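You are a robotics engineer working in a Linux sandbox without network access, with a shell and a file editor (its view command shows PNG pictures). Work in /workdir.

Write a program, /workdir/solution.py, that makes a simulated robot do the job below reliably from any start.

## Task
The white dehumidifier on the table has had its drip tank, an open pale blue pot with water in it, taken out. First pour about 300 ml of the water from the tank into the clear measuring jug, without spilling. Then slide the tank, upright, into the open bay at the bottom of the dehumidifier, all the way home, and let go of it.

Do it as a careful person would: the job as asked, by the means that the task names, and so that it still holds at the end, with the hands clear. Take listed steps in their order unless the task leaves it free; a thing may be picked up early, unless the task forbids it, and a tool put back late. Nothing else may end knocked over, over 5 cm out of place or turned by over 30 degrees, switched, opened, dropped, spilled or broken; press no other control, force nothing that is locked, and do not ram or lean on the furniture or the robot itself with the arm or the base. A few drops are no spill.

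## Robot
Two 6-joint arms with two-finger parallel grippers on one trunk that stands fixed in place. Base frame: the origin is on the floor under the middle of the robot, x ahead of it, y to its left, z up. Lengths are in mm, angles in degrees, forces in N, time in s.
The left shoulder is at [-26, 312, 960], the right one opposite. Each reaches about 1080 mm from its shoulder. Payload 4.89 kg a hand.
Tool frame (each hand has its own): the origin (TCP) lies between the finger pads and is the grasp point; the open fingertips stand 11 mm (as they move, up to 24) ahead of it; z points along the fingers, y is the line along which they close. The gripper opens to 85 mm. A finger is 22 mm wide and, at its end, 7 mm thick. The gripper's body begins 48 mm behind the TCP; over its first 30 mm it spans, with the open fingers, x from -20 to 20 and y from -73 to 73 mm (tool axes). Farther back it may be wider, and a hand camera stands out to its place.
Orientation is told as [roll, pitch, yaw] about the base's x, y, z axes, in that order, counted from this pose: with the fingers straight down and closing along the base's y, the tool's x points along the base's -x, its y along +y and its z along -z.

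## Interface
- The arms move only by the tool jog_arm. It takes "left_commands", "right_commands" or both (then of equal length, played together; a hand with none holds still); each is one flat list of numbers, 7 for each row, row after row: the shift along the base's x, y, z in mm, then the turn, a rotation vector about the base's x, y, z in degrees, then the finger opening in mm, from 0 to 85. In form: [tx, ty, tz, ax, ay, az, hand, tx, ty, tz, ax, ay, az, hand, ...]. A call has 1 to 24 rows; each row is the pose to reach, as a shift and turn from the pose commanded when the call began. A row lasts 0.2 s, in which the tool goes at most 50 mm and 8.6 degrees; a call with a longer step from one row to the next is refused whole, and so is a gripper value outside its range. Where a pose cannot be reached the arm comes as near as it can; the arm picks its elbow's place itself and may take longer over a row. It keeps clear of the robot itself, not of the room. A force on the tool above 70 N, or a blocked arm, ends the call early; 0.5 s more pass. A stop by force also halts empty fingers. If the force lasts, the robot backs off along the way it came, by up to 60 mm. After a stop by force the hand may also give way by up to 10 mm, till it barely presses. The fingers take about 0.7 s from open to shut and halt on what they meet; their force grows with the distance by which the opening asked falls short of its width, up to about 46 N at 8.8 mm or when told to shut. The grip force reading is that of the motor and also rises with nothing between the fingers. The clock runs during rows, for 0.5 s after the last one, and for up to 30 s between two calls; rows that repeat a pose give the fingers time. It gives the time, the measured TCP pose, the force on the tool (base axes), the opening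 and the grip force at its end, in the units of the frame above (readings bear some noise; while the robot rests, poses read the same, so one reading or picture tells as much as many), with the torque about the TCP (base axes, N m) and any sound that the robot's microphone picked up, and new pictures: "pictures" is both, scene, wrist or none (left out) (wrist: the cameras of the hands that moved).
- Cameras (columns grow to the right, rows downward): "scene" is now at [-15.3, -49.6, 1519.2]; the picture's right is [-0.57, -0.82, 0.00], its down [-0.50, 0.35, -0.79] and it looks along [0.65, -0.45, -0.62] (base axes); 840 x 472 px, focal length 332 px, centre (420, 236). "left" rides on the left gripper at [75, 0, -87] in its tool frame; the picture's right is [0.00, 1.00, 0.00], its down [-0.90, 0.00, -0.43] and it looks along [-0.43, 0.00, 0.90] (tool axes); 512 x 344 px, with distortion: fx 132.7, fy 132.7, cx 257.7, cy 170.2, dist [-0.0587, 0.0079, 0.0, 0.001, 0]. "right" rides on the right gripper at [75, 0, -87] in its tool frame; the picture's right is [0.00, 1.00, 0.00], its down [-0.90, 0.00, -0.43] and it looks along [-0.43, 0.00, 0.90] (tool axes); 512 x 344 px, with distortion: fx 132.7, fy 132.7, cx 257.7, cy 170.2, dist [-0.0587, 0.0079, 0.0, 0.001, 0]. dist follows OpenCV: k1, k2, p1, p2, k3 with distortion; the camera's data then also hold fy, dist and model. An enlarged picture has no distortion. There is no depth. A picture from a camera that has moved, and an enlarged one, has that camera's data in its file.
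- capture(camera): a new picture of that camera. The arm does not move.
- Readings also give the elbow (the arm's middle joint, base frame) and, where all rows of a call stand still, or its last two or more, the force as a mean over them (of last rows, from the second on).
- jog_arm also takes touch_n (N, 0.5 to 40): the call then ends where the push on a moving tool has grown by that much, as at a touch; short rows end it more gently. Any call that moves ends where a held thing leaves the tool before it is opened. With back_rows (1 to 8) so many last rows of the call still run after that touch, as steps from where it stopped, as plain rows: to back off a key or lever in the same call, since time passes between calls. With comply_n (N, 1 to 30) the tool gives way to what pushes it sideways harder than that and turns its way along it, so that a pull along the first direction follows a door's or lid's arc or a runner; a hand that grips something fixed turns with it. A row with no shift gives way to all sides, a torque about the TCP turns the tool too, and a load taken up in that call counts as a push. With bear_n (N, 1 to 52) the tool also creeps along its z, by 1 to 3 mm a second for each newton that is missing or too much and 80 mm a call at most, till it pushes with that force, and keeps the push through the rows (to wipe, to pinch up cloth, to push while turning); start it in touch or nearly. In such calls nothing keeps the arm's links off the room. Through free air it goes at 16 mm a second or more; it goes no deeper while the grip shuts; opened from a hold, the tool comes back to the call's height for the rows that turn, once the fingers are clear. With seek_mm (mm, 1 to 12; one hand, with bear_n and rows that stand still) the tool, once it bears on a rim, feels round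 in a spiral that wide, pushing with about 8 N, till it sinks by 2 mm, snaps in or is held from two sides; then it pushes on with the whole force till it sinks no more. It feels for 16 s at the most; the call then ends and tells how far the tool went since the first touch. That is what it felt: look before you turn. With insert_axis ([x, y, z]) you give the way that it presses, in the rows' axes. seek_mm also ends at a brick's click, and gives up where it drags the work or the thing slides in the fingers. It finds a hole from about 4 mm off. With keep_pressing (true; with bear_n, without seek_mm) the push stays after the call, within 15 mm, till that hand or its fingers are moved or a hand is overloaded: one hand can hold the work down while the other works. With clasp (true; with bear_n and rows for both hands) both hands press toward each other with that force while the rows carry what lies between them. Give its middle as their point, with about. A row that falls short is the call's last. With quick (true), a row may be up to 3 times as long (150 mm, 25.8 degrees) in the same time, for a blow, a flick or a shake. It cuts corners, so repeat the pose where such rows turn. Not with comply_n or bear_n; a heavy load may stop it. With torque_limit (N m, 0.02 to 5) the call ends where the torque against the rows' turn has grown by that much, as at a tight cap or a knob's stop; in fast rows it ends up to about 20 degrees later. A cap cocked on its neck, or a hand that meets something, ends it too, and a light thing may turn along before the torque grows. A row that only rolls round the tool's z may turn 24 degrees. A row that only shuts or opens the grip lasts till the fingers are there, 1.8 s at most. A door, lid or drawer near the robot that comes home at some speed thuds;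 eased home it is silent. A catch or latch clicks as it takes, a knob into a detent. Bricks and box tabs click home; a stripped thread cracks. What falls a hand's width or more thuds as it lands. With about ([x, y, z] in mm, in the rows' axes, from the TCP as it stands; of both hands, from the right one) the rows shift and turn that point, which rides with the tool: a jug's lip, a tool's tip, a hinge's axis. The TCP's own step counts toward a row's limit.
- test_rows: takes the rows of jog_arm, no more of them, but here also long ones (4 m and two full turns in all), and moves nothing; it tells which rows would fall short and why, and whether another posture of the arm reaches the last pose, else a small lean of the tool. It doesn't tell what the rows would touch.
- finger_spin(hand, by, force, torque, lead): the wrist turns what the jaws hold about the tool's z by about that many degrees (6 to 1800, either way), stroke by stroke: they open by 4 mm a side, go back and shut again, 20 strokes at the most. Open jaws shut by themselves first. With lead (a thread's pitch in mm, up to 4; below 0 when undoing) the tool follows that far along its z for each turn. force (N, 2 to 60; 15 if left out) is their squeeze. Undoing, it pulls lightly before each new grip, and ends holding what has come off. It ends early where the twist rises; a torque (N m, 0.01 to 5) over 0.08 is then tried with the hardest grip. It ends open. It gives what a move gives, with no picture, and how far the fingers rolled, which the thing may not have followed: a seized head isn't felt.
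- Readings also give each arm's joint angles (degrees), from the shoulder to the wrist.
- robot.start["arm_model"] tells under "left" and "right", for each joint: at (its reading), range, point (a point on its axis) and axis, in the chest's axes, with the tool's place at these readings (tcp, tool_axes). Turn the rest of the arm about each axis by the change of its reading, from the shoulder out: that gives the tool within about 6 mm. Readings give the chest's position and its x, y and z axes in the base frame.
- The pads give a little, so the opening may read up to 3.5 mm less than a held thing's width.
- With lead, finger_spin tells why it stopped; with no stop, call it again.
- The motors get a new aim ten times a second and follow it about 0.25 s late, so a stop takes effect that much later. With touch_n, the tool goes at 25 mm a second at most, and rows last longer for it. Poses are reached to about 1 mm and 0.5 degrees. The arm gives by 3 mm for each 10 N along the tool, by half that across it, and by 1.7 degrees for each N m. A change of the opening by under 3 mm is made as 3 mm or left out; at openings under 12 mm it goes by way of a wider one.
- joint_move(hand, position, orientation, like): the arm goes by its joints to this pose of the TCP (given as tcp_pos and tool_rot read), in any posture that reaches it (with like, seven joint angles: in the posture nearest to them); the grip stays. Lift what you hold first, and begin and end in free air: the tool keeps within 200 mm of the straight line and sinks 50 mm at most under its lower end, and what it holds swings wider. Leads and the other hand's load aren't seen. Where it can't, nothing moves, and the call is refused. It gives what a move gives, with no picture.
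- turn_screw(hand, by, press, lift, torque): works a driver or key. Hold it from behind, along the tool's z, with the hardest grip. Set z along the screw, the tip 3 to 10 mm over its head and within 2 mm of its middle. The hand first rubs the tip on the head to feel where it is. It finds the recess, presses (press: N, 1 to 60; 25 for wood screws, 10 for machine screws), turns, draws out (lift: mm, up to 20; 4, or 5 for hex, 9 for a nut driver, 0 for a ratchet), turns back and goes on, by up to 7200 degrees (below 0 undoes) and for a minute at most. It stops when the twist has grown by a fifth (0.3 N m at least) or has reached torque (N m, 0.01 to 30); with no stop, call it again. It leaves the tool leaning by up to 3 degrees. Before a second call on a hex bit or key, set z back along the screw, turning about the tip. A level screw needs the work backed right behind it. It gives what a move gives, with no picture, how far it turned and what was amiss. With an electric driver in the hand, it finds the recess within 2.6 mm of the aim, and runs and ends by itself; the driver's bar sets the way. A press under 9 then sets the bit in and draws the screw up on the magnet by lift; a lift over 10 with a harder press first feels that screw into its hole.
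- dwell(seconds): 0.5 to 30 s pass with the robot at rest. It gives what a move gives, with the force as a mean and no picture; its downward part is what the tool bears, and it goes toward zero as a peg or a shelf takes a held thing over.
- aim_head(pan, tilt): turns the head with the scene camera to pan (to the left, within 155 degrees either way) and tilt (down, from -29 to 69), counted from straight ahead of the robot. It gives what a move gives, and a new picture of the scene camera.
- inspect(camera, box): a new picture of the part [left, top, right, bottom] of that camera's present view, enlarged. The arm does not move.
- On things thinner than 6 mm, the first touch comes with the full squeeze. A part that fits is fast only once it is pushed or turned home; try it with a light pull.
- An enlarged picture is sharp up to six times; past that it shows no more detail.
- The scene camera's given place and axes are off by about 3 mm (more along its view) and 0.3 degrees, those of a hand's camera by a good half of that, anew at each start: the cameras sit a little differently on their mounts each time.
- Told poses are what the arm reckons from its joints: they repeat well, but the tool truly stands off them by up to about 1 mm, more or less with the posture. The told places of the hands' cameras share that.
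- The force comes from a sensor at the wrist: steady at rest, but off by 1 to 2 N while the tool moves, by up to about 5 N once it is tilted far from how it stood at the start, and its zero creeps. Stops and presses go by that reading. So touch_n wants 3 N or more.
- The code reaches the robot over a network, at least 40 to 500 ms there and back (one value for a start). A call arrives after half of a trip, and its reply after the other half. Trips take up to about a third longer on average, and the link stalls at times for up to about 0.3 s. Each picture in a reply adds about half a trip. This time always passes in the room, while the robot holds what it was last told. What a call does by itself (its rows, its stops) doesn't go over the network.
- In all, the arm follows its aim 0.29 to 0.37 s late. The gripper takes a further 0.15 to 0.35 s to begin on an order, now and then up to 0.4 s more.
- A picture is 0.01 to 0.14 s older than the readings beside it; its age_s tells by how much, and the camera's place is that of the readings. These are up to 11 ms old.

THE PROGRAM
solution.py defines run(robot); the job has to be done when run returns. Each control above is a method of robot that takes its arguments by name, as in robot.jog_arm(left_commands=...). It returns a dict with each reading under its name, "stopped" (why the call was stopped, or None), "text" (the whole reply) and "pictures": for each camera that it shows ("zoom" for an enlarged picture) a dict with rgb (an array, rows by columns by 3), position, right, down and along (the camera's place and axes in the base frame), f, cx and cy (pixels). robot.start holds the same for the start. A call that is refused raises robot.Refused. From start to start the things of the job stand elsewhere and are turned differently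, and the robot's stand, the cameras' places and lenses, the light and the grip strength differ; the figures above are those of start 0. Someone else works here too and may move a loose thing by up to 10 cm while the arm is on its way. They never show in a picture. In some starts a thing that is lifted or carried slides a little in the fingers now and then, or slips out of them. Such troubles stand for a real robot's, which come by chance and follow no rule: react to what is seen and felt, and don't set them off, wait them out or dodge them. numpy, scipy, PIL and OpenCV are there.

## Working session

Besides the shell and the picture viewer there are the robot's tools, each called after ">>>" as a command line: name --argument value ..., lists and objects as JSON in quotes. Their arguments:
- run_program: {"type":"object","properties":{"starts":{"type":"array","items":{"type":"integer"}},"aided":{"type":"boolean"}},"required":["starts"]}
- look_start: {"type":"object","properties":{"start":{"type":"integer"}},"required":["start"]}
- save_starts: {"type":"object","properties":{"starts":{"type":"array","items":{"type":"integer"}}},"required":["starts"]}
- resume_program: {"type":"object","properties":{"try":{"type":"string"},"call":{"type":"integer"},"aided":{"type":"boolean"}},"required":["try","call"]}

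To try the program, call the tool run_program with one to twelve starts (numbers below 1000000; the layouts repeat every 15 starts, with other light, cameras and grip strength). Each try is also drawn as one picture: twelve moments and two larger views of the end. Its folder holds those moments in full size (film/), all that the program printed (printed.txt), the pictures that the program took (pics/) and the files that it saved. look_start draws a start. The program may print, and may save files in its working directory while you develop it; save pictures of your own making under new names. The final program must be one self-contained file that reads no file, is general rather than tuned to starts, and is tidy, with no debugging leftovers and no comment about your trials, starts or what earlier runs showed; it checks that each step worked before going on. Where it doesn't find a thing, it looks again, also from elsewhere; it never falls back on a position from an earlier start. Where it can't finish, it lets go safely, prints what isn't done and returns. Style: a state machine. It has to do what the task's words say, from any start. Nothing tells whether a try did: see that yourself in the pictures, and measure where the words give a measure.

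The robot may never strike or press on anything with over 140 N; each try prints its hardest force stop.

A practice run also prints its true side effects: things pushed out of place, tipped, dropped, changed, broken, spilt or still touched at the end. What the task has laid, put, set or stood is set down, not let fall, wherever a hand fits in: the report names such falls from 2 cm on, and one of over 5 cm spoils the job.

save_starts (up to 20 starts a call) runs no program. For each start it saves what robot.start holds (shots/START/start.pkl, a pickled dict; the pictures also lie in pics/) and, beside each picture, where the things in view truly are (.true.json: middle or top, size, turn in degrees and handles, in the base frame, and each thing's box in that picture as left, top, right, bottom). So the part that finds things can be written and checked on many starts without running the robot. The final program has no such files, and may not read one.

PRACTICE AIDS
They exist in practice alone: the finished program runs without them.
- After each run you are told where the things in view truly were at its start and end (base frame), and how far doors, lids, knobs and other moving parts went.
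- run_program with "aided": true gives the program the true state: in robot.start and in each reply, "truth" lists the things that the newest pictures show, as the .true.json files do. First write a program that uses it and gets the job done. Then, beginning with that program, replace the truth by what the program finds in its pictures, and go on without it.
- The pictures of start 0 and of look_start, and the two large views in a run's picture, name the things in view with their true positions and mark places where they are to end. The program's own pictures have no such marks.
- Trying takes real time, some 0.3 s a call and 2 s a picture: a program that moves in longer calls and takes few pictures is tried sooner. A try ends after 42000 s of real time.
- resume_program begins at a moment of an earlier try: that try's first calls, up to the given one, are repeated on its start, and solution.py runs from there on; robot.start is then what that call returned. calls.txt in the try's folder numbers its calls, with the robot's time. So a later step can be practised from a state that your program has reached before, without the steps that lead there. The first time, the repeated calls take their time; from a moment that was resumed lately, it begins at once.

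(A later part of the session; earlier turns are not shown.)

```bash
cd /workdir && cat w/src/b_plan.py
```

```text
# ---------------------------------------------------------------------------------- planning

HOME = np.array([-14.0, 0.0, BAY_FLOOR + TANK_HEIGHT])
HOVER, PINCH_DEPTH, PINCH_OPENING, RUN_UP, PUSH_HEIGHT = 75.0, 36.0, 40.0, 125.0, 45.0
POUR_PACE, POUR_HOLD = 1.25, 4.0        # degrees a second while water runs, and seconds at the last tilt

# A straight pinch holds best, but a leaning one reaches farther and fits under the bay's ceiling.
POURING_LEANS, ENTRY_LEANS = (0, 6, 12, 20, 28), (28, 22)


def pinch(lean, sense):
    """The tool's pose in the tank's frame: astride the wall, leaning along it, with the camera on top."""
    wall = shift((TANK_RIM - 1) * X) @ turn(Y, TANK_TAPER) @ shift((0.4 * lean - PINCH_DEPTH) * Z)
    return wall @ turn(X, sense * lean) @ turn(Z, -sense * 90) @ turn(Y, 180)


def release(hold):
    """The open hand's poses in the tank's frame as it leans out of the bay and draws off the wall."""
    splayed = shift([[TANK_RIM, 0, 0]] * 4 + [[TANK_RIM + 40, 0, 5]]) @ turn(Y, [0, 15, 15, 15, 15])
    return splayed @ shift(-TANK_RIM * X) @ hold @ shift(np.outer([0, 0, -32, -66, -66], Z))


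def kept_table():
    """The most that the tank keeps (ml) at each tilt."""
    tilts = np.arange(0, 93.0)
    depth, across = combinations(np.arange(0.5, TANK_HEIGHT - 4), np.linspace(-0.995, 0.995, 200))
    radius = TANK_RIM - 2.5 - depth * (TANK_RIM - TANK_FOOT) / TANK_HEIGHT
    volume = 2 * radius ** 2 * np.sqrt(1 - across ** 2) * 0.01 / 1000
    inward = TANK_RIM - 2.5 - across * radius
    return tilts, np.array([volume[depth * np.cos(a) > inward * np.sin(a)].sum() for a in np.radians(tilts)])


TILTS, KEPT = kept_table()


def tilt_keeping(ml):
    return float(np.interp(-ml, -KEPT, TILTS))


def outflow(water, tilt):
    """How much (ml) runs out when the tank is tipped this far at the pouring pace, and held there."""
    tilts = np.append(np.arange(tilt_keeping(water), tilt, POUR_PACE / 10), [tilt] * int(10 * (POUR_HOLD + 1.7)))
    left = water
    for kept in np.interp(tilts, TILTS, KEPT):
        left -= 0.0003 * max(0.0, left - kept) ** 2
    return water - left


def tilt_giving(water, ml):
    tilts = tilt_keeping(water) + np.arange(0, 30, 0.5)
    return float(np.interp(ml, [outflow(water, tilt) for tilt in tilts], tilts))


def pouring(jug, azimuth, spin, onset, tilts):
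    """Poses of the tank as it rolls over the jug's edge, clear of spout and handle, toward azimuth."""
    tilts = np.asarray(tilts, float)
    wall = np.radians(tilts + TANK_TAPER)
    gap = np.interp(tilts, [0, 30], [35, 12])
    over = np.radians(np.maximum(tilts, onset - 6) + TANK_TAPER)
    along = np.interp(tilts, [0, onset - 6], [0, 1])
    along = along * (JUG_HANDLE - 20 + 12 * np.cos(over)) / np.sin(over) + (1 - along) * 88
    lip = vectors(along * np.sin(wall) - gap * np.cos(wall) - JUG_HANDLE, 0,
                  along * np.cos(wall) + gap * np.sin(wall) - 3)
    return (shift(jug) @ turn(Z, azimuth) @ shift(lip) @ turn(Y, tilts) @ shift(-TANK_RIM * X)
            @ turn(Z, spin))


def plan_travel(room, arm, goal, **options):
    """A short free path for the empty hand: straight in its joints, or over two waypoints."""
    start, end = arm.joints, arm.inverse(goal)[0]
    spread = np.array([25.0, 20, 20, 30, 30, 60])
    noise = np.random.default_rng(0).normal(size=(3, 600, 6)) * spread * np.linspace(0, 1.5, 600)[:, None]
    stops = np.stack(np.broadcast_arrays(start, (2 * start + end) / 3 + noise[0] + noise[1] / 2,
                                         (start + 2 * end) / 3 + noise[0] + noise[2] / 2, end), 1)
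    order = np.argsort(length(np.diff(stops, axis=1) / spread).sum(1))
    weights = np.maximum(0, 1 - np.abs(np.linspace(0, 3, 46)[:, None] - np.arange(4)))
    for wanted, part in itertools.product((22, 10), np.split(order, 30)):
        paths = arm.forward(weights @ stops[part])[0]
        margin = room.margin(arm, paths, 85, **options)
        away = [length(place(paths - paths[:, k, None])) for k in (0, -1)]
        needed = np.minimum(margin[:, :1] + 0.1 * away[0], margin[:, -1:] + 0.1 * away[1]) - 4
        free = np.all(margin >= np.clip(needed, -60, wanted), 1)
        if free.any():
            return paths[np.argmax(free)]
    raise Trouble("found no free path for the arm")


def plan_carry(room, arm, hold, goals, penalties, onward=None):
    """The cheapest way for the upright tank to one of the goals, with a view to going onward from there.

    Returns the goal's index and the tank's poses on the way. Costs are in steps of 30 mm or 10 degrees.
    """
    out, aside, spin = combinations(np.arange(180, 1200, 30.0), np.arange(-360, 361, 30.0), np.arange(0, 360, 10.0))
    grid = room.bay @ shift(vectors(out, aside, CARRY_HEIGHT + TANK_HEIGHT)) @ turn(Z, spin)
    margin = room.margin(arm, (grid @ hold)[:, None], 0, hold=hold)[:, 0]
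    start = arm.pose @ np.linalg.inv(hold)
    poses = np.concatenate([[start, start if onward is None else onward], goals, grid[margin > 8]])
    toll = 1 + np.append(np.zeros(2 + len(goals)), np.maximum(0, 25 - margin[margin > 8]) / 4)
    features = np.column_stack([place(poses)[:, :2] / 30, arm.inverse(poses @ hold)[0][:, 5] / 10])
    a, b = cKDTree(features).query_pairs(2.0, output_type="ndarray").T
    graph = coo_matrix(((length(features[a] - features[b]) + 1e-3) * (toll[a] + toll[b]) / 2, (a, b)),
                       (len(poses),) * 2)
    costs, previous = dijkstra(graph, directed=False, indices=[0, 1], return_predecessors=True)
    total = penalties + (costs[0] + np.minimum(costs[1], 200))[2:2 + len(goals)]
    if not np.isfinite(total).any():
        raise Trouble("found no free path for the tank")
    nodes = [2 + np.argmin(total)]
    while nodes[-1]:
        nodes.append(previous[0, nodes[-1]])
    way = poses[nodes[::-1]]
    states = np.column_stack([place(way), np.unwrap(bearing(way[:, :3, 0]), period=360)])
    states = uniform_filter1d(np.pad(states, ((1, 1), (0, 0)), "edge"), 3, axis=0, mode="nearest")
    return nodes[0] - 2, shift(states[:, :3]) @ turn(Z, states[:, 3])


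def pour_options(room, arm, hold, water, missing):
    """Ways to pour, each with its direction, the tank's spin and its onset; their first poses; their penalties."""
    azimuth, aside = combinations(np.arange(0, 360, 7.5), [0, 15, -15, 30, -30])
    aims = vectors(azimuth, aside - 180, tilt_keeping(water))
    tilts = np.linspace(0, min(TILTS[-1], tilt_keeping(water - missing) + 8), 10)
    paths = pouring(room.jug, aims[:, :1], aims[:, 1:2], tilt_keeping(water), tilts)
    margin = room.margin(arm, paths @ hold, 0, hold=hold, ignore=("jug",)).min(1)
    return aims, paths[:, 0], np.where(margin > 10, 3 * np.maximum(0, 24 - margin) + 2 * np.abs(aside), np.inf)


def plan_pour(room, arm, hold, water, missing):
    aims, starts, penalties = pour_options(room, arm, hold, water, missing)
    usable = np.isfinite(penalties)
    return tuple(aims[usable][plan_carry(room, arm, hold, starts[usable], penalties[usable])[0]])


def plan_glance(room, arm, hold, onward):
    """A pose of the tank with the pinch toward the jug, so that the carrying hand's camera sees all of the jug."""
    azimuth, aside, away = combinations(np.arange(0, 360, 7.5), [0, 10, 20], [300, 270])
    centres = room.jug - away[:, None] * heading(azimuth) + (CARRY_HEIGHT + TANK_HEIGHT - JUG_HEIGHT) * Z
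    poses = shift(centres) @ turn(Z, azimuth - np.sign(hold[1, 0]) * aside)
    usable = room.margin(arm, (poses @ hold)[:, None], 0, hold=hold)[:, 0] > 15
    penalties = (300 - away) / 5 + np.abs(aside - 5) / 2
    return plan_carry(room, arm, hold, poses[usable], penalties[usable], onward)[1][-1]


def plan_entry(room, arm, hold):
    """The tank's poses from before the bay to as deep in it as the hand can take it and let go, and their cost."""
    depth, aside, spin = combinations(np.arange(48, 70, 3.0), np.arange(-60, 61, 15.0), np.arange(-60, 61, 3.0))
    run_up = shift([[RUN_UP, 0, CARRY_HEIGHT - BAY_FLOOR], [RUN_UP, 0, 18], [55, 0, 18], [25, 0, 7], [0, 0, 7]])
    ends = (shift(vectors(depth, aside, HOME[2])) @ turn(Z, spin))[:, None]
    paths = room.bay @ run_up @ ends
    going = room.margin(arm, paths[:, 1:] @ hold, 0, hold=hold, low=True)
    leaving = room.margin(arm, room.bay @ ends @ release(hold), PINCH_OPENING, low=True, ignore=("tank",))
    costs = depth + 0.15 * np.abs(aside) - 1.3 * np.minimum(leaving.min(1), 10)
    costs[np.minimum(going.min(1), leaving.min(1)) < 5] = np.inf
    return paths[np.argmin(costs)], costs.min()


def plan_pinch(room, arm, leans, cost_of):
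    """The best hold with the first of the leans that serves, and the tool's pose for taking the tank so."""
    for lean in leans:
        options = []
        for hold in (pinch(lean, 1), pinch(lean, -1)):
            poses = shift(room.tank) @ turn(Z, np.arange(0, 360, 5.0)) @ hold
            paths = shift(np.outer([HOVER + 8, 0], Z)) @ poses[:, None]
            margin = room.margin(arm, paths, PINCH_OPENING, ignore=("tank",)).min(1)
            costs = np.where(margin > 15, 0.03 * arm.swing(poses, arm.pose) - np.minimum(margin, 35), np.inf)
            options.append((costs.min() + 3 * cost_of(hold), hold, poses[np.argmin(costs)]))
        cost, hold, pose = min(options, key=lambda option: option[0])
        if np.isfinite(cost):
            return hold, pose
    raise Trouble("found no way to take the tank")


def plan_stand(room, arm, hold):
    """The way for the held tank to a free place on the table: about where it stood, or else before the bay."""
    nearer = room.tank + 30 * unit((arm.pan - room.tank) * [1, 1, 0])
    mouth = apply(room.bay, np.array([[BAY_DEPTH + RUN_UP, 0, TANK_HEIGHT]]))[0]
    index, spin = combinations([0, 1, 2], np.arange(0, 360, 5.0))
    poses = shift(np.array([room.tank, nearer, mouth])[index]) @ turn(Z, spin)
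    paths = shift(np.outer([CARRY_HEIGHT, 0], Z)) @ poses[:, None]
    usable = room.margin(arm, paths @ hold, 0, hold=hold, low=True)[:, 0] > 15
    usable &= room.margin(arm, paths @ hold, PINCH_OPENING, low=True, ignore=("tank",)).min(1) > 15
    return plan_carry(room, arm, hold, paths[usable, 0], 100 * index[usable])[1]


def plan_push(room, arm):
    """Tool poses that push the tank home between the open fingertips."""
    start = room.in_bay_frame(room.tank)
    bend = np.array([min(start[0] - 1, HOME[0] + 12), 0, start[2]])
    way = unit(bend - start) if abs(start[1]) > 8 else -X
    centres = np.array([start - 45 * way, start, bend if abs(start[1]) > 8 else start - X, HOME - 13 * X])
    centres[:, 2] = BAY_FLOOR + PUSH_HEIGHT
    askew, pitch, roll = combinations(np.arange(-25, 26, 5.0), np.arange(20, 51, 5.0), [0, 180])
    tool = turn(Z, bearing(way) + askew) @ shift(-54 * X) @ turn(Y, 90 + pitch) @ turn(Z, roll) @ shift(-11 * Z)
    paths = room.bay @ shift(centres) @ tool[:, None]
    margin = np.minimum(room.margin(arm, paths, 85, low=True, ignore=("tank",)).min(1), 20)
    balls = hand_balls(85)[4:]
    margin = np.minimum(margin, (length(apply(tool, balls[:, :3])[..., :2]) - balls[:, 3]).min(1) - TANK_RIM + 10)
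    usable = (margin > 6) & (np.abs(wrap(bearing(way) + askew - 180)) < 36)
    best = np.argmax(np.where(usable, margin - 0.3 * np.abs(askew), -np.inf))
    if not usable[best]:
        raise Trouble("found no way to push the tank")
    return paths[best]


def plan_view(room, arm, target, wish, leeway):
    """A handy tool pose that points at the target with the camera near the place wished for, or None."""
    steps = np.linspace(-leeway, leeway, 5)
    *offset, roll = combinations(steps, steps, steps[1:], np.arange(0, 360, 24.0))
    offset = vectors(*offset)
    sight = unit(target - wish - offset)
    poses = (shift(wish + offset) @ turn(Z, bearing(sight)) @ turn(Y, np.degrees(np.arccos(sight[:, 2])))
             @ turn(Z, roll) @ shift(-CAMERA))
    margin = room.margin(arm, poses[:, None], 85)[:, 0]
    best = np.argmin(np.where(margin > 30, arm.swing(poses, arm.pose) + 200 * length(offset) / leeway, np.inf))
    return poses[best] if margin[best] > 30 else None
```

```bash
cd /workdir && cat w/src/e_job.py
```

```text
# ----------------------------------------------------------------------------------- the job

SURVEY_JOINTS = np.array([[pan, -22.0, 65.0, 75.0, 90.0, 0.0] for pan in (-40, -10, -70)])
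MOST_SETBACKS, MOST_SLIPS, MOST_POURS = 12, 20, 9


class Job:
    """The state machine: each state does one step, checks it and returns the next state."""

    def __init__(self, robot):
        self.robot = robot
        self.arms = [Arm(robot, "left"), Arm(robot, "right")]
        self.cameras = {arm: Camera(robot, arm) for arm in self.arms}
        self.room = Room(self.arms)
        self.arm = None         # the arm that does the work
        self.pinch = None       # the tool's pose in the tank's frame as it took the tank
        self.hold = None        # the same with what the tank has slid since, while it is held
        self.seems_lower = 0.0  # by how much the hand's camera sees the tank lower than it is
        self.station = None     # the tank's pose for weighing it and looking at the jug
        self.tare = None        # ml that the load at the station and the water in the jug come to
        self.aim = None         # the direction of the pour, the tank's spin and the tilt at which it first ran
        self.last_pour = None   # the tilt of a pour that has yet to be measured, and the ml in the tank before it
        self.lag = 0.0          # how much further the hand has to tilt than the tank's shape tells
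        self.total = 400.0      # ml in the tank and the jug together; a low guess until the tank is weighed
        self.poured = 0.0       # ml in the jug
        self.pours = self.slips = self.setbacks = 0
        self.pour_done = self.home = False

    def run(self):
        state = self.survey
        while state:
            try:
                state = state()
            except Slip as slip:
                print(f"{state.__name__}: {slip}")
                self.slips += 1
                state = self.regrip if self.slips <= MOST_SLIPS else self.give_up
            except (Trouble, self.robot.Refused) as trouble:
                state = self.setback(f"{state.__name__}: {trouble}", self.put_down)
        print(f"The jug holds about {self.poured:.0f} ml.")
        if not self.pour_done:
            print(f"Not done: pouring {WANTED_ML:.0f} ml into the jug.")
        print("The tank is home in the bay." if self.home else "Not done: sliding the tank home.")

    def setback(self, reason, state):
        """Tells of a step that did not work, and returns the state to go on with."""
        print(reason)
        self.setbacks += 1
        if self.setbacks > MOST_SETBACKS + 2:
            return None
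        return state if self.setbacks <= MOST_SETBACKS else self.give_up

    # States

    def survey(self):
        """Looks over the table from high up for the tank, and for the dehumidifier beside it."""
        room = self.room
        for arm in sorted(self.arms, key=lambda arm: -abs(place(arm.pose)[1])):
            self.travel(arm, arm.forward(SURVEY_JOINTS[self.setbacks % 3])[0])
        room.bay = room.jug = None
        views = {arm: self.cameras[arm].wide() for arm in self.arms}
        rim, fit = best_of(spot_tank(view) for view in views.values())
        if fit < 0.55:
            return self.setback("The tank is not in sight.", self.survey)
        self.arm = min(self.arms, key=lambda arm: length(arm.pan - rim))
        view = self.look(rim, views[self.arm].eye)
        room.tank, fit = fit_tank([self.camera.close(rim, 160)], rim, 15, 15)
        if fit < 0.45:
            return self.setback("What looked like the tank is something else.", self.survey)
        bay, fit = best_of(spot_case([each], room.tank) for each in (view, views[self.arm]))
        if fit < 0.38:
            return self.setback("The dehumidifier is not in sight.", self.survey)
        room.bay = bay
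        return self.find_bay

    def find_bay(self):
        """Measures the dehumidifier's front from two sides."""
        room = self.room
        front = apply(room.bay, np.array([[BAY_DEPTH, 0, 230]]))[0]
        out, toward = room.bay[:3, 0], unit((self.arm.pan - front) * [1, 1, 0])
        views = [self.look(front, front + 450 * unit(way) + 170 * Z, 330)
                 for way in (out + 0.6 * toward, 0.25 * out + toward)]
        bay, fit = fit_case(views, room.bay, 15)
        if fit < 0.42:
            return self.setback("The dehumidifier is not where it seemed to be.", self.survey)
        room.bay = bay
        room.tank[2] = room.rim_height(room.tank)
        return self.find_tank if self.pour_done else self.find_jug

    def find_jug(self):
        """Searches the table before the dehumidifier for the jug, stretch by stretch, and makes sure from above."""
        room = self.room
        room.jug = None
        near_side = np.sign(room.in_bay_frame(np.zeros(3))[1])
        for out in (600, 350, 850):
            middle = apply(room.bay, np.array([[out, 150 * near_side, JUG_HEIGHT]]))[0]
            views = [self.look(middle, middle + along * room.bay[:3, 0] + 400 * Z) for along in (-120, 120)]
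            for rim, _ in spot_jug(views, middle, 400, self.poured)[:3]:
                if length(rim - room.tank) > 120 and plan_view(room, self.arm, rim, rim + 260 * Z, 120) is not None:
                    rim, fit = spot_jug([self.look(rim, rim + 260 * Z, 140, leeway=120)], rim, 110, self.poured)[0]
                    if fit > (0.38 if self.pours else 0.43):
                        room.jug = rim
                        return self.find_tank
        return self.setback("The jug is not in sight.", self.find_jug)

    def find_tank(self):
        """Looks at the tank from close by; where it stands tells what is to be done with it."""
        room = self.room
        middle = room.tank - TANK_HEIGHT / 2 * Z
        eye = middle + (330 * room.bay[:3, 0] + 130 * Z if room.in_bay(room.tank) else 150 * room.bay[:3, 0] + 380 * Z)
        steps = np.arange(-240, 241, 8.0)
        rims = room.tank + vectors(*combinations(steps, steps), 0)
        rims[:, 2] = room.rim_height(rims)
        rim, fit = pick_out_tank(self.look(middle, eye, 170 if room.in_bay(room.tank) else None), rims)
        if fit < 0.4:
            return self.setback("The tank does not seem to stand where it was.", self.find_tank)
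        room.tank = rim
        if not (self.pour_done and room.in_bay(rim)):
            return self.pick
        self.home = room.in_bay_frame(rim)[0] < HOME[0] + 13
        return None if self.home else self.setback("The tank is not home yet.", self.push)

    def pick(self):
        """Pinches the tank's wall, for pouring or for the bay, and lifts the tank; before pouring, weighs it."""
        arm, room = self.arm, self.room
        if self.pour_done:
            hold, pose = plan_pinch(room, arm, ENTRY_LEANS, lambda hold: plan_entry(room, arm, hold)[1])
        else:
            hold, pose = plan_pinch(room, arm, POURING_LEANS, lambda hold: pour_options(
                room, arm, hold, self.water, self.missing)[2].min())
        self.travel(arm, shift(HOVER * Z) @ pose)
        arm.grip(PINCH_OPENING)
        empty = None if self.pours else arm.weigh(shift(HOVER * Z) @ pose, 3)
        rim, fit = fit_tank([self.camera.close(room.tank, 130)], room.tank, 8, 5)
        if fit < 0.45 or length(rim - room.tank) > 20:
            return self.setback("The tank has been moved.", self.find_tank)
        self.seems_lower, rim[2] = room.tank[2] - rim[2], room.tank[2]
        pose, room.tank = shift(rim - room.tank) @ pose, rim
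        arm.follow(shift(HOVER * Z) @ pose)
        self.pinch, self.hold, self.station = hold, hold, None
        if arm.follow(pose, mm=10, touch=8):
            raise Trouble("the fingers met something on the way down")
        arm.grip(0)
        if not self.holding:
            raise Trouble("the fingers did not catch the tank's wall")
        lifted = shift(CARRY_HEIGHT * Z) @ pose
        arm.follow(lifted, mm=12)
        self.check_hold(12)
        if empty is not None:
            self.total = (arm.weigh(lifted, 3) - empty - TANK_WEIGHT) * ML_PER_N
            self.check_hold(15)
        return self.enter_bay if self.pour_done else self.measure

    def measure(self):
        """From beside the jug, weighs the tank and sees where the jug stands and how much it holds."""
        arm, room = self.arm, self.room
        if self.station is None:
            self.aim = self.tare = None
            self.station = plan_glance(room, arm, self.hold, self.pour_poses([0])[0])
        self.carry_to(self.station)
        load = arm.weigh(self.station @ self.hold, 4) * ML_PER_N
        weighed = self.tare - load if self.tare is not None and self.holding else self.poured
        sightings = spot_jug([self.camera.close(room.jug - 50 * Z, 130)], room.jug, 110, weighed)
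        rim, fit = best_of((rim, fit + 0.06 * (length(rim - room.jug) < 15)) for rim, fit in sightings)
        if self.pours:
            self.take_stock(weighed, rim)
        self.tare = load + self.poured
        if self.missing < max(10, 3 * self.pours):
            self.pour_done = True
            return self.put_down
        self.check_hold(17)
        if self.pours == MOST_POURS:
            return self.give_up
        if length(rim - room.jug) > 15 or fit < 0.24:
            room.jug, self.station = rim, None
            return self.setback("The jug has been moved.", self.measure if fit > 0.3 else self.put_down)
        return self.pour

    def pour(self):
        """Tips the tank over the jug for three quarters of what is missing, and rights it again."""
        self.aim = self.aim or self.plan_pour()
        tilt = min(tilt_giving(self.water, 0.75 * self.missing) + self.lag, TILTS[-1])
        brink = min(tilt_keeping(self.water) + min(self.lag, 0) - 2, tilt)
        self.carry_to(self.pour_poses([0])[0])
        self.tip(0, brink - 10, 10)
        self.check_hold(28)
        self.last_pour, self.pours = (tilt, self.water), self.pours + 1
        self.poured += outflow(self.water, tilt - self.lag)
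        self.tip(brink - 10, brink, 6)
        self.tip(brink, tilt, POUR_PACE)
        self.arm.rest(POUR_HOLD)
        self.tip(tilt, 0, 10)
        self.check_hold(32)
        return self.measure

    def enter_bay(self):
        """Slides the tank into the mouth of the bay, as far as the hand fits in, and lets go of it."""
        arm, room = self.arm, self.room
        entry, _ = plan_entry(room, arm, self.pinch)
        self.carry_to(entry[0])
        self.check_hold(12)
        arm.follow(entry[1] @ self.hold, mm=12)
        if arm.follow(entry[2:4] @ self.hold, mm=10, touch=8) or arm.follow(entry[4] @ self.hold, mm=1.6, touch=6):
            if length((place(self.tank_pose) - place(entry[4]))[:2]) > 8:
                raise Trouble("the tank met something on its way into the bay")
            arm.follow(shift(3 * room.bay[:3, 0]) @ arm.pose)
        self.stand()
        return self.push

    def push(self):
        """Pushes the tank with the open fingertips till it meets the back of the bay."""
        arm, room = self.arm, self.room
        path = plan_push(room, arm)
        arm.grip(85)
        self.travel(arm, path[0], low=True)
        arm.follow(path[1:], mm=6, touch=10)
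        room.tank = apply(room.bay, HOME[None])[0]
        arm.follow(shift(110 * room.bay[:3, 0]) @ arm.pose, mm=15)
        return self.find_tank

    def put_down(self):
        """Gets the hand free, after the pour or a setback, and goes on from a fresh look."""
        room = self.room
        if room.bay is None:
            return self.survey
        self.free_hand()
        if room.in_bay(room.tank):
            return self.find_tank
        return self.find_bay

    def regrip(self):
        """Stands a tank that has slipped, so that it can be taken anew."""
        self.free_hand()
        return self.find_tank

    def give_up(self):
        """Lets go safely and ends."""
        if self.room.bay is not None:
            self.free_hand()
        return None

    # Steps that the states share

    @property
    def camera(self):
        return self.cameras[self.arm]

    @property
    def tank_pose(self):
        return self.arm.pose @ np.linalg.inv(self.hold)

    @property
    def water(self):
        return self.total - self.poured

    @property
    def missing(self):
        return WANTED_ML - self.poured

    @property
    def holding(self):
        return self.hold is not None and 1.2 < self.arm.opening < 14

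    def travel(self, arm, goal, **options):
        arm.follow(plan_travel(self.room, arm, goal, **options))

    def look(self, target, eye, radius=None, leeway=160):
        """A picture of the target from near the eye's place; after each setback, from a little elsewhere."""
        eye = eye + 50 * min(self.setbacks, 1) * heading(140.0 * self.setbacks)
        pose = plan_view(self.room, self.arm, target, eye, leeway)
        if pose is None:
            raise Trouble("found no place to look from")
        self.travel(self.arm, pose)
        return self.camera.wide() if radius is None else self.camera.close(target, radius)

    def carry(self, way):
        self.arm.follow(way @ self.hold, mm=18, degrees=4.5)

    def carry_to(self, pose):
        self.carry(plan_carry(self.room, self.arm, self.hold, [pose], 0)[1])

    def check_hold(self, most):
        """Sees how the tank sits in the fingers; it may have slid down by at most so much."""
        if not self.holding:
            raise Slip("the tank is no longer in the hand")
        slide = fit_held(self.camera.wide(), self.arm.pose @ np.linalg.inv(self.pinch)) - self.seems_lower
        self.hold = shift(max(0, slide - 2) * Z) @ self.pinch
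        if slide > most:
            raise Slip(f"the tank has slid {slide:.0f} mm in the fingers")

    def plan_pour(self):
        return plan_pour(self.room, self.arm, self.hold, self.water, self.missing)

    def pour_poses(self, tilts):
        return pouring(self.room.jug, *(self.aim or self.plan_pour()), tilts)

    def tip(self, start, end, pace):
        """Rolls the tank over the jug's edge from one tilt to another, at so many degrees a second."""
        tilts = np.linspace(start, end, 2 + int(abs(end - start) / 2))
        self.arm.follow(self.pour_poses(tilts) @ self.hold, mm=10, degrees=pace / 5)

    def take_stock(self, weighed, rim):
        """Reads the jug's level, or goes by the weight where that can't be seen, and learns from the last pour."""
        seen, fit = fit_water(self.camera.close(rim - 120 * Z, 80), rim, weighed)
        self.poured = seen if fit > 0.38 and min(seen, weighed) > 60 else weighed
        if self.last_pour:
            tilt, before = self.last_pour
            self.lag, self.last_pour = tilt - tilt_giving(before, before - self.water), None

    def stand(self):
        """Lowers the tank till it is borne, and lets go of it."""
        arm, room = self.arm, self.room
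        rim, hanging = place(self.tank_pose), arm.load
        lowest = shift((room.rim_height(rim) - 30 - rim[2]) * Z) @ arm.pose
        for _ in range(4):
            arm.follow(lowest, mm=2.5, touch=6)
            if arm.load < hanging - 2 or place(arm.pose)[2] < place(lowest)[2] + 36:
                break
        self.let_go()

    def let_go(self):
        """Opens the fingers and draws them off the tank's wall, and out of the bay if they are in it."""
        arm, room, tank = self.arm, self.room, self.tank_pose
        room.tank = np.append(place(tank)[:2], room.rim_height(place(tank)))
        if room.in_bay(room.tank):
            way = shift(room.tank - place(tank)) @ tank @ release(self.pinch)
            arm.grip(16)
            arm.follow(way[0], mm=5)
        else:
            way = shift(max(0, room.tank[2] + HOVER - PINCH_DEPTH - place(arm.pose)[2]) * Z) @ arm.pose
        arm.grip(PINCH_OPENING)
        self.hold = None
        arm.follow(way, mm=6, degrees=3)

    def free_hand(self):
        """Stands the tank on the table if it is held, from wherever a step ended."""
        arm, room = self.arm, self.room
        arm.rest(0.5)
        if self.holding:
            if tilt_of(self.tank_pose) > 4:
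                self.tip(tilt_of(self.tank_pose), 0, 10)
            if length((place(self.tank_pose) - room.tank)[:2]) > 10:
                out, _, up = room.in_bay_frame(place(self.tank_pose))
                outside = shift(max(0, 180 - out) * room.bay[:3, 0]) @ arm.pose
                arm.follow([outside, shift((CARRY_HEIGHT + TANK_HEIGHT - up) * Z) @ outside], mm=10)
                self.carry(plan_stand(room, arm, self.hold))
            self.stand()
        elif self.hold is not None:
            self.let_go()


def run(robot):
    Job(robot).run()
```

```bash
cd /workdir && cat w/src/c_view.py w/src/d_find.py
```

```text
# ------------------------------------------------------------------------------------ vision

# A picture's channels, all in logs, each with the step in it that is hardly more than grain.
FAINT = {"light": 0.05,     # brightness
         "dull": 0.05,      # brightness without glints
         "stark": 0.05,     # how far the brightness lies from the jug's own grey
         "warm": 0.04,      # red over blue
         "unlike": 0.04}    # how far that lies from the tank's pale blue
JUG_GREY, TANK_WARMTH = -1.0, -0.4


class View:
    """A picture with its camera."""

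    def __init__(self, picture):
        self.eye = np.array(picture["position"], float)
        self.axes = np.stack([picture["right"], picture["down"], picture["along"]], 1)
        self.focal = np.array([picture["f"], picture.get("fy", picture["f"])])
        self.centre = np.array([picture["cx"], picture["cy"]])
        self.bend = picture.get("dist", np.zeros(5))
        logs = np.log(np.asarray(picture["rgb"], np.float32) + 12)
        light, warm = logs.mean(2), logs[..., 0] - logs[..., 2]
        self.size = np.array(light.shape[::-1], float)
        dull = cv2.morphologyEx(light, cv2.MORPH_OPEN, cv2.getStructuringElement(cv2.MORPH_ELLIPSE, (7, 7)))
        warm -= np.median(warm[light >= np.median(light)])
        self.channels = {"light": light, "dull": dull, "stark": np.abs(light - np.percentile(light, 75) - JUG_GREY),
                         "warm": warm, "unlike": np.abs(warm - TANK_WARMTH)}
        self.slopes = {}

    def project(self, points):
        """Pixel columns and rows of points; those behind the camera land far outside."""
        local = (points - self.eye) @ self.axes
        flat = local[..., :2] / np.maximum(local[..., 2:], 1e-3)
        k1, k2, p1, p2, _ = self.bend
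        if k1:
            x, y = np.clip(flat[..., 0], -9, 9), np.clip(flat[..., 1], -9, 9)
            r2 = x * x + y * y
            scale = 1 + k1 * r2 + k2 * r2 * r2
            flat = vectors(x * scale + 2 * p1 * x * y + p2 * (r2 + 2 * x * x),
                           y * scale + 2 * p2 * x * y + p1 * (r2 + 2 * y * y))
        return flat * self.focal + self.centre - 0.5

    @staticmethod
    def sample(image, pixels):
        pixels = np.clip(pixels, -9, 9999).astype(np.float32)
        return cv2.remap(image, pixels, None, cv2.INTER_LINEAR)

    def values(self, channel, points):
        return self.sample(self.channels[channel], self.project(points))

    def steps(self, channel, blur, lines):
        """For each stroke of each line, how clearly the channel rises from its left to its right: -1 to 1."""
        if (channel, blur) not in self.slopes:
            smooth = cv2.GaussianBlur(self.channels[channel], (0, 0), blur)
            slope = np.dstack(np.gradient(smooth)[::-1]) * np.float32(2.5 * blur)
            strongest = cv2.dilate(length(slope), np.ones((2 * int(blur + 1.5) + 1,) * 2))
            self.slopes[channel, blur] = slope / (strongest[..., None] + FAINT[channel])
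        pixels = self.project(lines)
        way = unit(np.diff(pixels, axis=-2))
        slope = self.sample(self.slopes[channel, blur], (pixels[:, 1:] + pixels[:, :-1]) / 2)
        return way[..., 0] * slope[..., 1] - way[..., 1] * slope[..., 0]

    def blur_for(self, mm, target):
        """The blur, in pixels, that spreads an edge at the target by about this much."""
        pixels = mm * self.focal[0] / length(target - self.eye)
        return max(1.0, round(float(pixels) * 2) / 2)


class Camera:
    """The camera on one hand."""

    def __init__(self, robot, arm):
        self.robot, self.arm = robot, arm
        self.first, self.first_pose = View(robot.start["pictures"][arm.name]), arm.pose

    def wide(self):
        return View(self.robot.capture(camera=self.arm.name)["pictures"][self.arm.name])

    def close(self, target, radius):
        """An enlarged picture of the ball of that radius round the target; a wide one if that is as good."""
        first, size = self.first, self.first.size
        target = apply(self.first_pose @ np.linalg.inv(self.arm.pose), np.array([target]))[0]
        pixels = first.project(target + radius * np.vstack([np.eye(3), -np.eye(3)]) @ first.axes.T)
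        low, high = np.clip(pixels.min(0), 0, size), np.clip(pixels.max(0), 0, size)
        share = max(np.max((high - low) / size), 1 / 6)
        if share > 0.75:
            return self.wide()
        corner = np.clip((low + high - share * size) / 2, 0, size - share * size)
        box = [int(round(v)) for v in np.append(corner, corner + share * size)]
        return View(self.robot.inspect(camera=self.arm.name, box=box)["pictures"]["zoom"])


def scan(score, trials):
    return np.concatenate([score(part) for part in np.array_split(trials, 1 + len(trials) // 2000)])


def peaks(trials, scores, apart, count):
    """The best trials that lie so far apart from each other."""
    found = []
    while len(found) < count and len(trials):
        found.append(trials[np.argmax(scores)])
        far = length((trials - found[-1])[:, :3]) > apart
        trials, scores = trials[far], scores[far]
    return found


def best_of(fits):
    """The best of some pairs of a place and how well it fits."""
    return max(fits, key=lambda fit: fit[1], default=(None, 0.0))


def climb(score, start, spread, rounds=9):
    """The parameters near start that score best, found by a cloud of trials that closes in on them."""
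    random = np.random.default_rng(0)
    mean, cloud = np.array(start, float), np.diag(np.array(spread, float))
    for _ in range(rounds):
        trials = mean + random.normal(size=(160, len(cloud))) @ cloud
        best = trials[np.argsort(-score(trials))[:20]]
        mean, cloud = best.mean(0), (best - mean) / np.sqrt(len(best))
    return mean


def match(view, blur, parts):
    """The share of an outline that the picture bears out. A part is a channel, a weight and lines."""
    found = total = 0.0
    for channel, weight, lines in parts:
        strokes = length(np.diff(lines, axis=-2)) * abs(weight)
        steps = view.steps(channel, blur, lines)
        found = found + (strokes * (steps if weight > 0 else np.abs(steps))).sum(-1)
        total = total + strokes.sum(-1)
    return found / total


def vessel_lines(poses, eye, rim, foot, height):
    """The outline of a round open vessel, anticlockwise as the eye sees it, and the near edge of its rim."""
    eye = apply(np.linalg.inv(poses), eye[None])[:, 0]
    facing = np.degrees(np.arccos(np.clip((rim + eye[:, 2] * (rim - foot) / height) / length(eye[:, :2]), -1, 1)))
    middle, facing = bearing(eye)[:, None], facing[:, None]
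    side, across = np.linspace(0, 1, 9)[1:], np.linspace(-1, 1, 13)
    angles = np.hstack([180 + (180 - facing) * np.linspace(-1, 1, 33),
                        facing * np.hstack([-np.ones(8), across[1:], np.ones(8)])])
    down = np.hstack([np.zeros(33), side, np.ones(12), 1 - side]) * (facing > 0)
    outline = heading(middle + angles) * (rim + down * (foot - rim))[..., None] - height * down[..., None] * Z
    return apply(poses, outline), apply(poses, heading(middle + facing * across) * rim)


def tank_match(views, poses, mm):
    scores = []
    for view in views:
        outline, near = vessel_lines(poses, view.eye, TANK_RIM, TANK_FOOT, TANK_HEIGHT)
        blur = view.blur_for(mm, np.median(place(poses), 0))
        scores.append(match(view, blur, [("unlike", 1, outline), ("light", -0.3, near)]))
    return np.mean(scores, 0)


def is_pale_blue(view, rims):
    probes = np.vstack([ring(40, -25, 4), ring(40, -125, 4)])
    blue = -view.values("warm", rims[:, None] + probes)
    return np.mean((blue > 0.12) & (blue < 0.58), 1) > 0.8


def spot_tank(view):
    """The likeliest place within reach of something with the tank's colour and shape, and how well it fits."""
    rims = vectors(*combinations(np.arange(-200, 1300, 16.0), np.arange(-1400, 1400, 16.0), np.arange(800, 1250, 30.0)))
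    rims = rims[scan(lambda part: view.values("warm", part[:, None] - 70 * Z)[:, 0], rims) < -0.12]
    rims = rims[scan(lambda part: is_pale_blue(view, part), rims)] if len(rims) else rims
    if not len(rims):
        return None, 0.0
    scores = scan(lambda part: tank_match([view], shift(part), 0), rims)
    return best_of(fit_tank([view], rim, 15, 15) for rim in peaks(rims, scores, 150, 3))


def pick_out_tank(view, rims):
    """The tank's rim near the best of the given places, at that place's height, and how well it fits."""
    scores = scan(lambda part: tank_match([view], shift(part), 4), rims)
    return best_of(fit_tank([view], rim, 6) for rim in peaks(rims, scores, 40, 3))


def fit_tank(views, rim, doubt, rise=0.0):
    """The rim of the upright tank near the given place, and how well it fits; rise is the doubt in height."""
    spread = np.array([doubt, doubt, rise])
    for mm in (doubt / 3, 1):
        rim = climb(lambda trials: tank_match(views, shift(trials), mm), rim, spread)
        spread = spread / 3
    return rim, tank_match(views, shift(rim[None]), 2.5)[0]


def circle_on_front(out, aside, up, radius):
    angles = np.linspace(0, 2 * np.pi, 21)
    return vectors(out, aside + radius * np.cos(angles), up + radius * np.sin(angles))


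def line_on_front(out, *corners):
    pieces = [np.linspace(a, b, 2 + int(length(np.subtract(a, b)) / 25)) for a, b in zip(corners, corners[1:])]
    points = np.vstack([pieces[0]] + [piece[1:] for piece in pieces[1:]])
    return vectors(out, *points.T)


# Edges on the dehumidifier's front, each with its weight and with its darker side on the left.
CASE_EDGES = [
    (1.2, circle_on_front(97.5, -70, 390, 70.5)),                                           # fan grille
    (2.0, line_on_front(85, (59, 440), (120, 440), (120, 471), (59, 471), (59, 440))),      # display
    (1.0, circle_on_front(94, 90, 363, 18)),                                                # dial
    (1.0, line_on_front(84, (150, 247), (-150, 247))),                                      # bay's ceiling
    (0.7, line_on_front(80, (160, 12), (-160, 12))),                                        # foot
] + [(-0.6, line_on_front(84, (aside, 245), (aside, 40))) for aside in (-168, -156, 156, 168)]    # bay's walls


def standing(trials):
    """Upright poses from rows of x, y, z and yaw."""
    return shift(trials[..., :3]) @ turn(Z, trials[..., 3])


def case_match(views, poses, mm, edges=CASE_EDGES):
    parts = [("light", weight, apply(poses, line)) for weight, line in edges]
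    middle = np.median(place(poses), 0) + 250 * Z
    return np.mean([match(view, view.blur_for(mm, middle), parts) for view in views], 0)


def spot_case(views, tank):
    """The likeliest pose of the bay, on the same table as the tank, and how well it fits."""
    steps = np.arange(-800, 800, 14.0)
    x, y = combinations(tank[0] + steps, tank[1] + steps)
    grilles = vectors(x, y, tank[2] - TANK_HEIGHT + 390)
    darkness = np.max([np.median(view.channels["light"]) - view.values("light", grilles[:, None] + 25 * np.outer(
        np.linspace(-2, 2, 9), Z)).mean(1) for view in views], 0)
    grilles = grilles[darkness > 0]
    index, yaw = combinations(np.arange(len(grilles)), np.arange(-78, 79, 6.0))
    yaw = yaw + bearing(views[0].eye - grilles[index])
    trials = np.column_stack([place(shift(grilles[index]) @ turn(Z, yaw) @ shift([-97.5, 70, -390])), yaw])
    scores = scan(lambda part: case_match(views, standing(part), 9, CASE_EDGES[:1]), trials)
    trials = trials[np.argsort(-scores)[:8000]]
    scores = scan(lambda part: case_match(views, standing(part), 7), trials)
    return best_of(fit_case(views, standing(trial), 12) for trial in peaks(trials, scores, 25, 6))


def fit_case(views, bay, doubt):
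    """The pose of the bay near the given one, and how well it fits."""
    state, spread = np.append(place(bay), bearing(bay[:3, 0])), doubt * np.array([1, 1, 0.6, 0.3])
    for mm in (doubt / 2, 1.5):
        state = climb(lambda trials: case_match(views, standing(trials), mm), state, spread)
        spread = spread / 3
    return standing(state), case_match(views, standing(state[None]), 2)[0]


def jug_volume(depth):
    """How much (ml) the jug holds with the water this deep."""
    return np.pi * depth * (JUG_BORE + JUG_FLARE * depth / 2) ** 2 / 1000


def water_depth(ml):
    depths = np.arange(JUG_HEIGHT)
    return np.interp(ml, jug_volume(depths), depths)


def water_match(view, floors, depth, mm):
    """Water is dark and blue. Its edges are the far and near ones of its surface, and the near one of its foot."""
    def arc(start, end, height):
        around = heading(bearing(view.eye - floors)[:, None] + np.arange(start, end + 1, 5))
        height = np.reshape(height, (-1, 1, 1))
        return floors[:, None] + around * (JUG_BORE + JUG_FLARE * height) + height * Z

    far, near, foot = arc(75, 285, depth), arc(-60, 60, depth), arc(-70, 70, 0)
    parts = [("dull", 1, far), ("warm", 0.5, far), ("dull", -1.5, near), ("warm", 1, foot), ("dull", 1, foot)]
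    return match(view, view.blur_for(mm, np.median(floors, 0)), parts)


def jug_match(views, rims, mm, ml):
    """The jug is clear, but what lies behind its wall looks greyer, and darker behind two walls."""
    scores = []
    for view in views:
        outline, near = vessel_lines(shift(rims), view.eye, JUG_RIM, JUG_FOOT, JUG_HEIGHT)
        blur = view.blur_for(mm, np.median(rims, 0))
        scores.append(match(view, blur, [("stark", 1, outline), ("light", -0.5, near)]))
        if ml > 60:
            scores.append(water_match(view, rims - JUG_DEPTH * Z, water_depth(ml), max(mm, 2.5)))
    return np.mean(scores, 0)


def spot_jug(views, around, reach, ml):
    """The likeliest places of the jug's rim within reach of a place at that height, likeliest first."""
    steps = np.arange(-reach, reach + 1, 5.0)
    rims = around + vectors(*combinations(steps, steps), 0)
    scores = scan(lambda part: jug_match(views, part, 3, ml), rims)
    sightings = [fit_jug(views, rim, ml) for rim in [around] + peaks(rims, scores, 30, 6)]
    return sorted(sightings, key=lambda sighting: -sighting[1])


def fit_jug(views, rim, ml):
    """The jug's rim near the given place, and how well it fits."""
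    rim = climb(lambda trials: jug_match(views, trials, 1, ml), rim, [3, 3, 0], rounds=6)
    return rim, jug_match(views, rim[None], 1.5, ml)[0]


def fit_water(view, rim, ml):
    """How much the jug seems to hold, near the amount expected, and how well that fits."""
    floor = rim - JUG_DEPTH * Z

    def score(trials, mm):
        return water_match(view, trials[:, :3], trials[:, 3], mm) - ((trials[:, 2] - floor[2]) / 30) ** 2

    fits = []
    for depth in water_depth(ml + np.arange(-80, 81, 40)):
        state, spread = np.append(floor, depth), np.array([4.0, 4, 2, 2])
        for mm in (1.5, 0.5):
            state = climb(lambda trials: score(trials, mm), state, spread)
            spread = spread / 3
        fits.append((jug_volume(state[3]), score(state[None], 1)[0]))
    return best_of(fits)


def map_table(views, bay, tank, jug):
    """For each point of the map, how far the bare table reaches round it. Its colour is that between tank and jug."""
    points = apply(bay, MAP_POINTS)
    between = np.linspace(tank - TANK_HEIGHT * Z, jug - JUG_HEIGHT * Z, 40)[10:, None] + ring(30, 0, 5)
    bare = length((points - tank)[..., :2]) < TANK_RIM + 15
    for view in views:
        warm, light = view.values("warm", points), view.values("light", points)
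        tinge = median_filter(warm, 3) - np.median(view.values("warm", between))
        bare |= (tinge > -0.06) & (tinge < 0.2) & (light > np.median(view.values("light", between)) - 1)
    return MAP_STEP * distance_transform_edt(np.pad(median_filter(bare, 3)[1:-1, 1:-1], 1))


def fit_held(view, tank):
    """How far the held tank seems to have slid down between the pads from the given pose."""
    pads = shift((TANK_RIM - 1) * X - 30 * Z)

    def score(trials, blur):
        slide, roll, yaw = trials.T
        poses = tank @ pads @ turn(X, roll) @ turn(Z, yaw) @ shift(-slide[:, None] * Z) @ np.linalg.inv(pads)
        outline = vessel_lines(poses, view.eye, TANK_RIM, TANK_FOOT, TANK_HEIGHT)[0]
        pixels = view.project(outline) - view.centre
        beside_fingers = pixels[:, 1:, 1] < 0.62 * np.maximum(0, np.abs(pixels[:, 1:, 0]) - 22)
        strokes = length(np.diff(pixels, axis=1)) * beside_fingers + 1e-6
        steps = 0.7 * view.steps("unlike", blur, outline) + 0.3 * np.abs(view.steps("light", blur, outline))
        return np.average(steps, 1, strokes)

    def refine(state):
        state = climb(lambda trials: score(trials, 1.0), state, [1.5, 2.5, 2], rounds=6)
        return state[0], score(state[None], 1.5)[0]

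    trials = vectors(*combinations(np.arange(-12, 81, 2.0), np.arange(-16, 17, 4.0), np.arange(-9, 10, 3.0)))
    return best_of(map(refine, peaks(trials, scan(lambda part: score(part, 2.0), trials), 8, 4)))[0]
```

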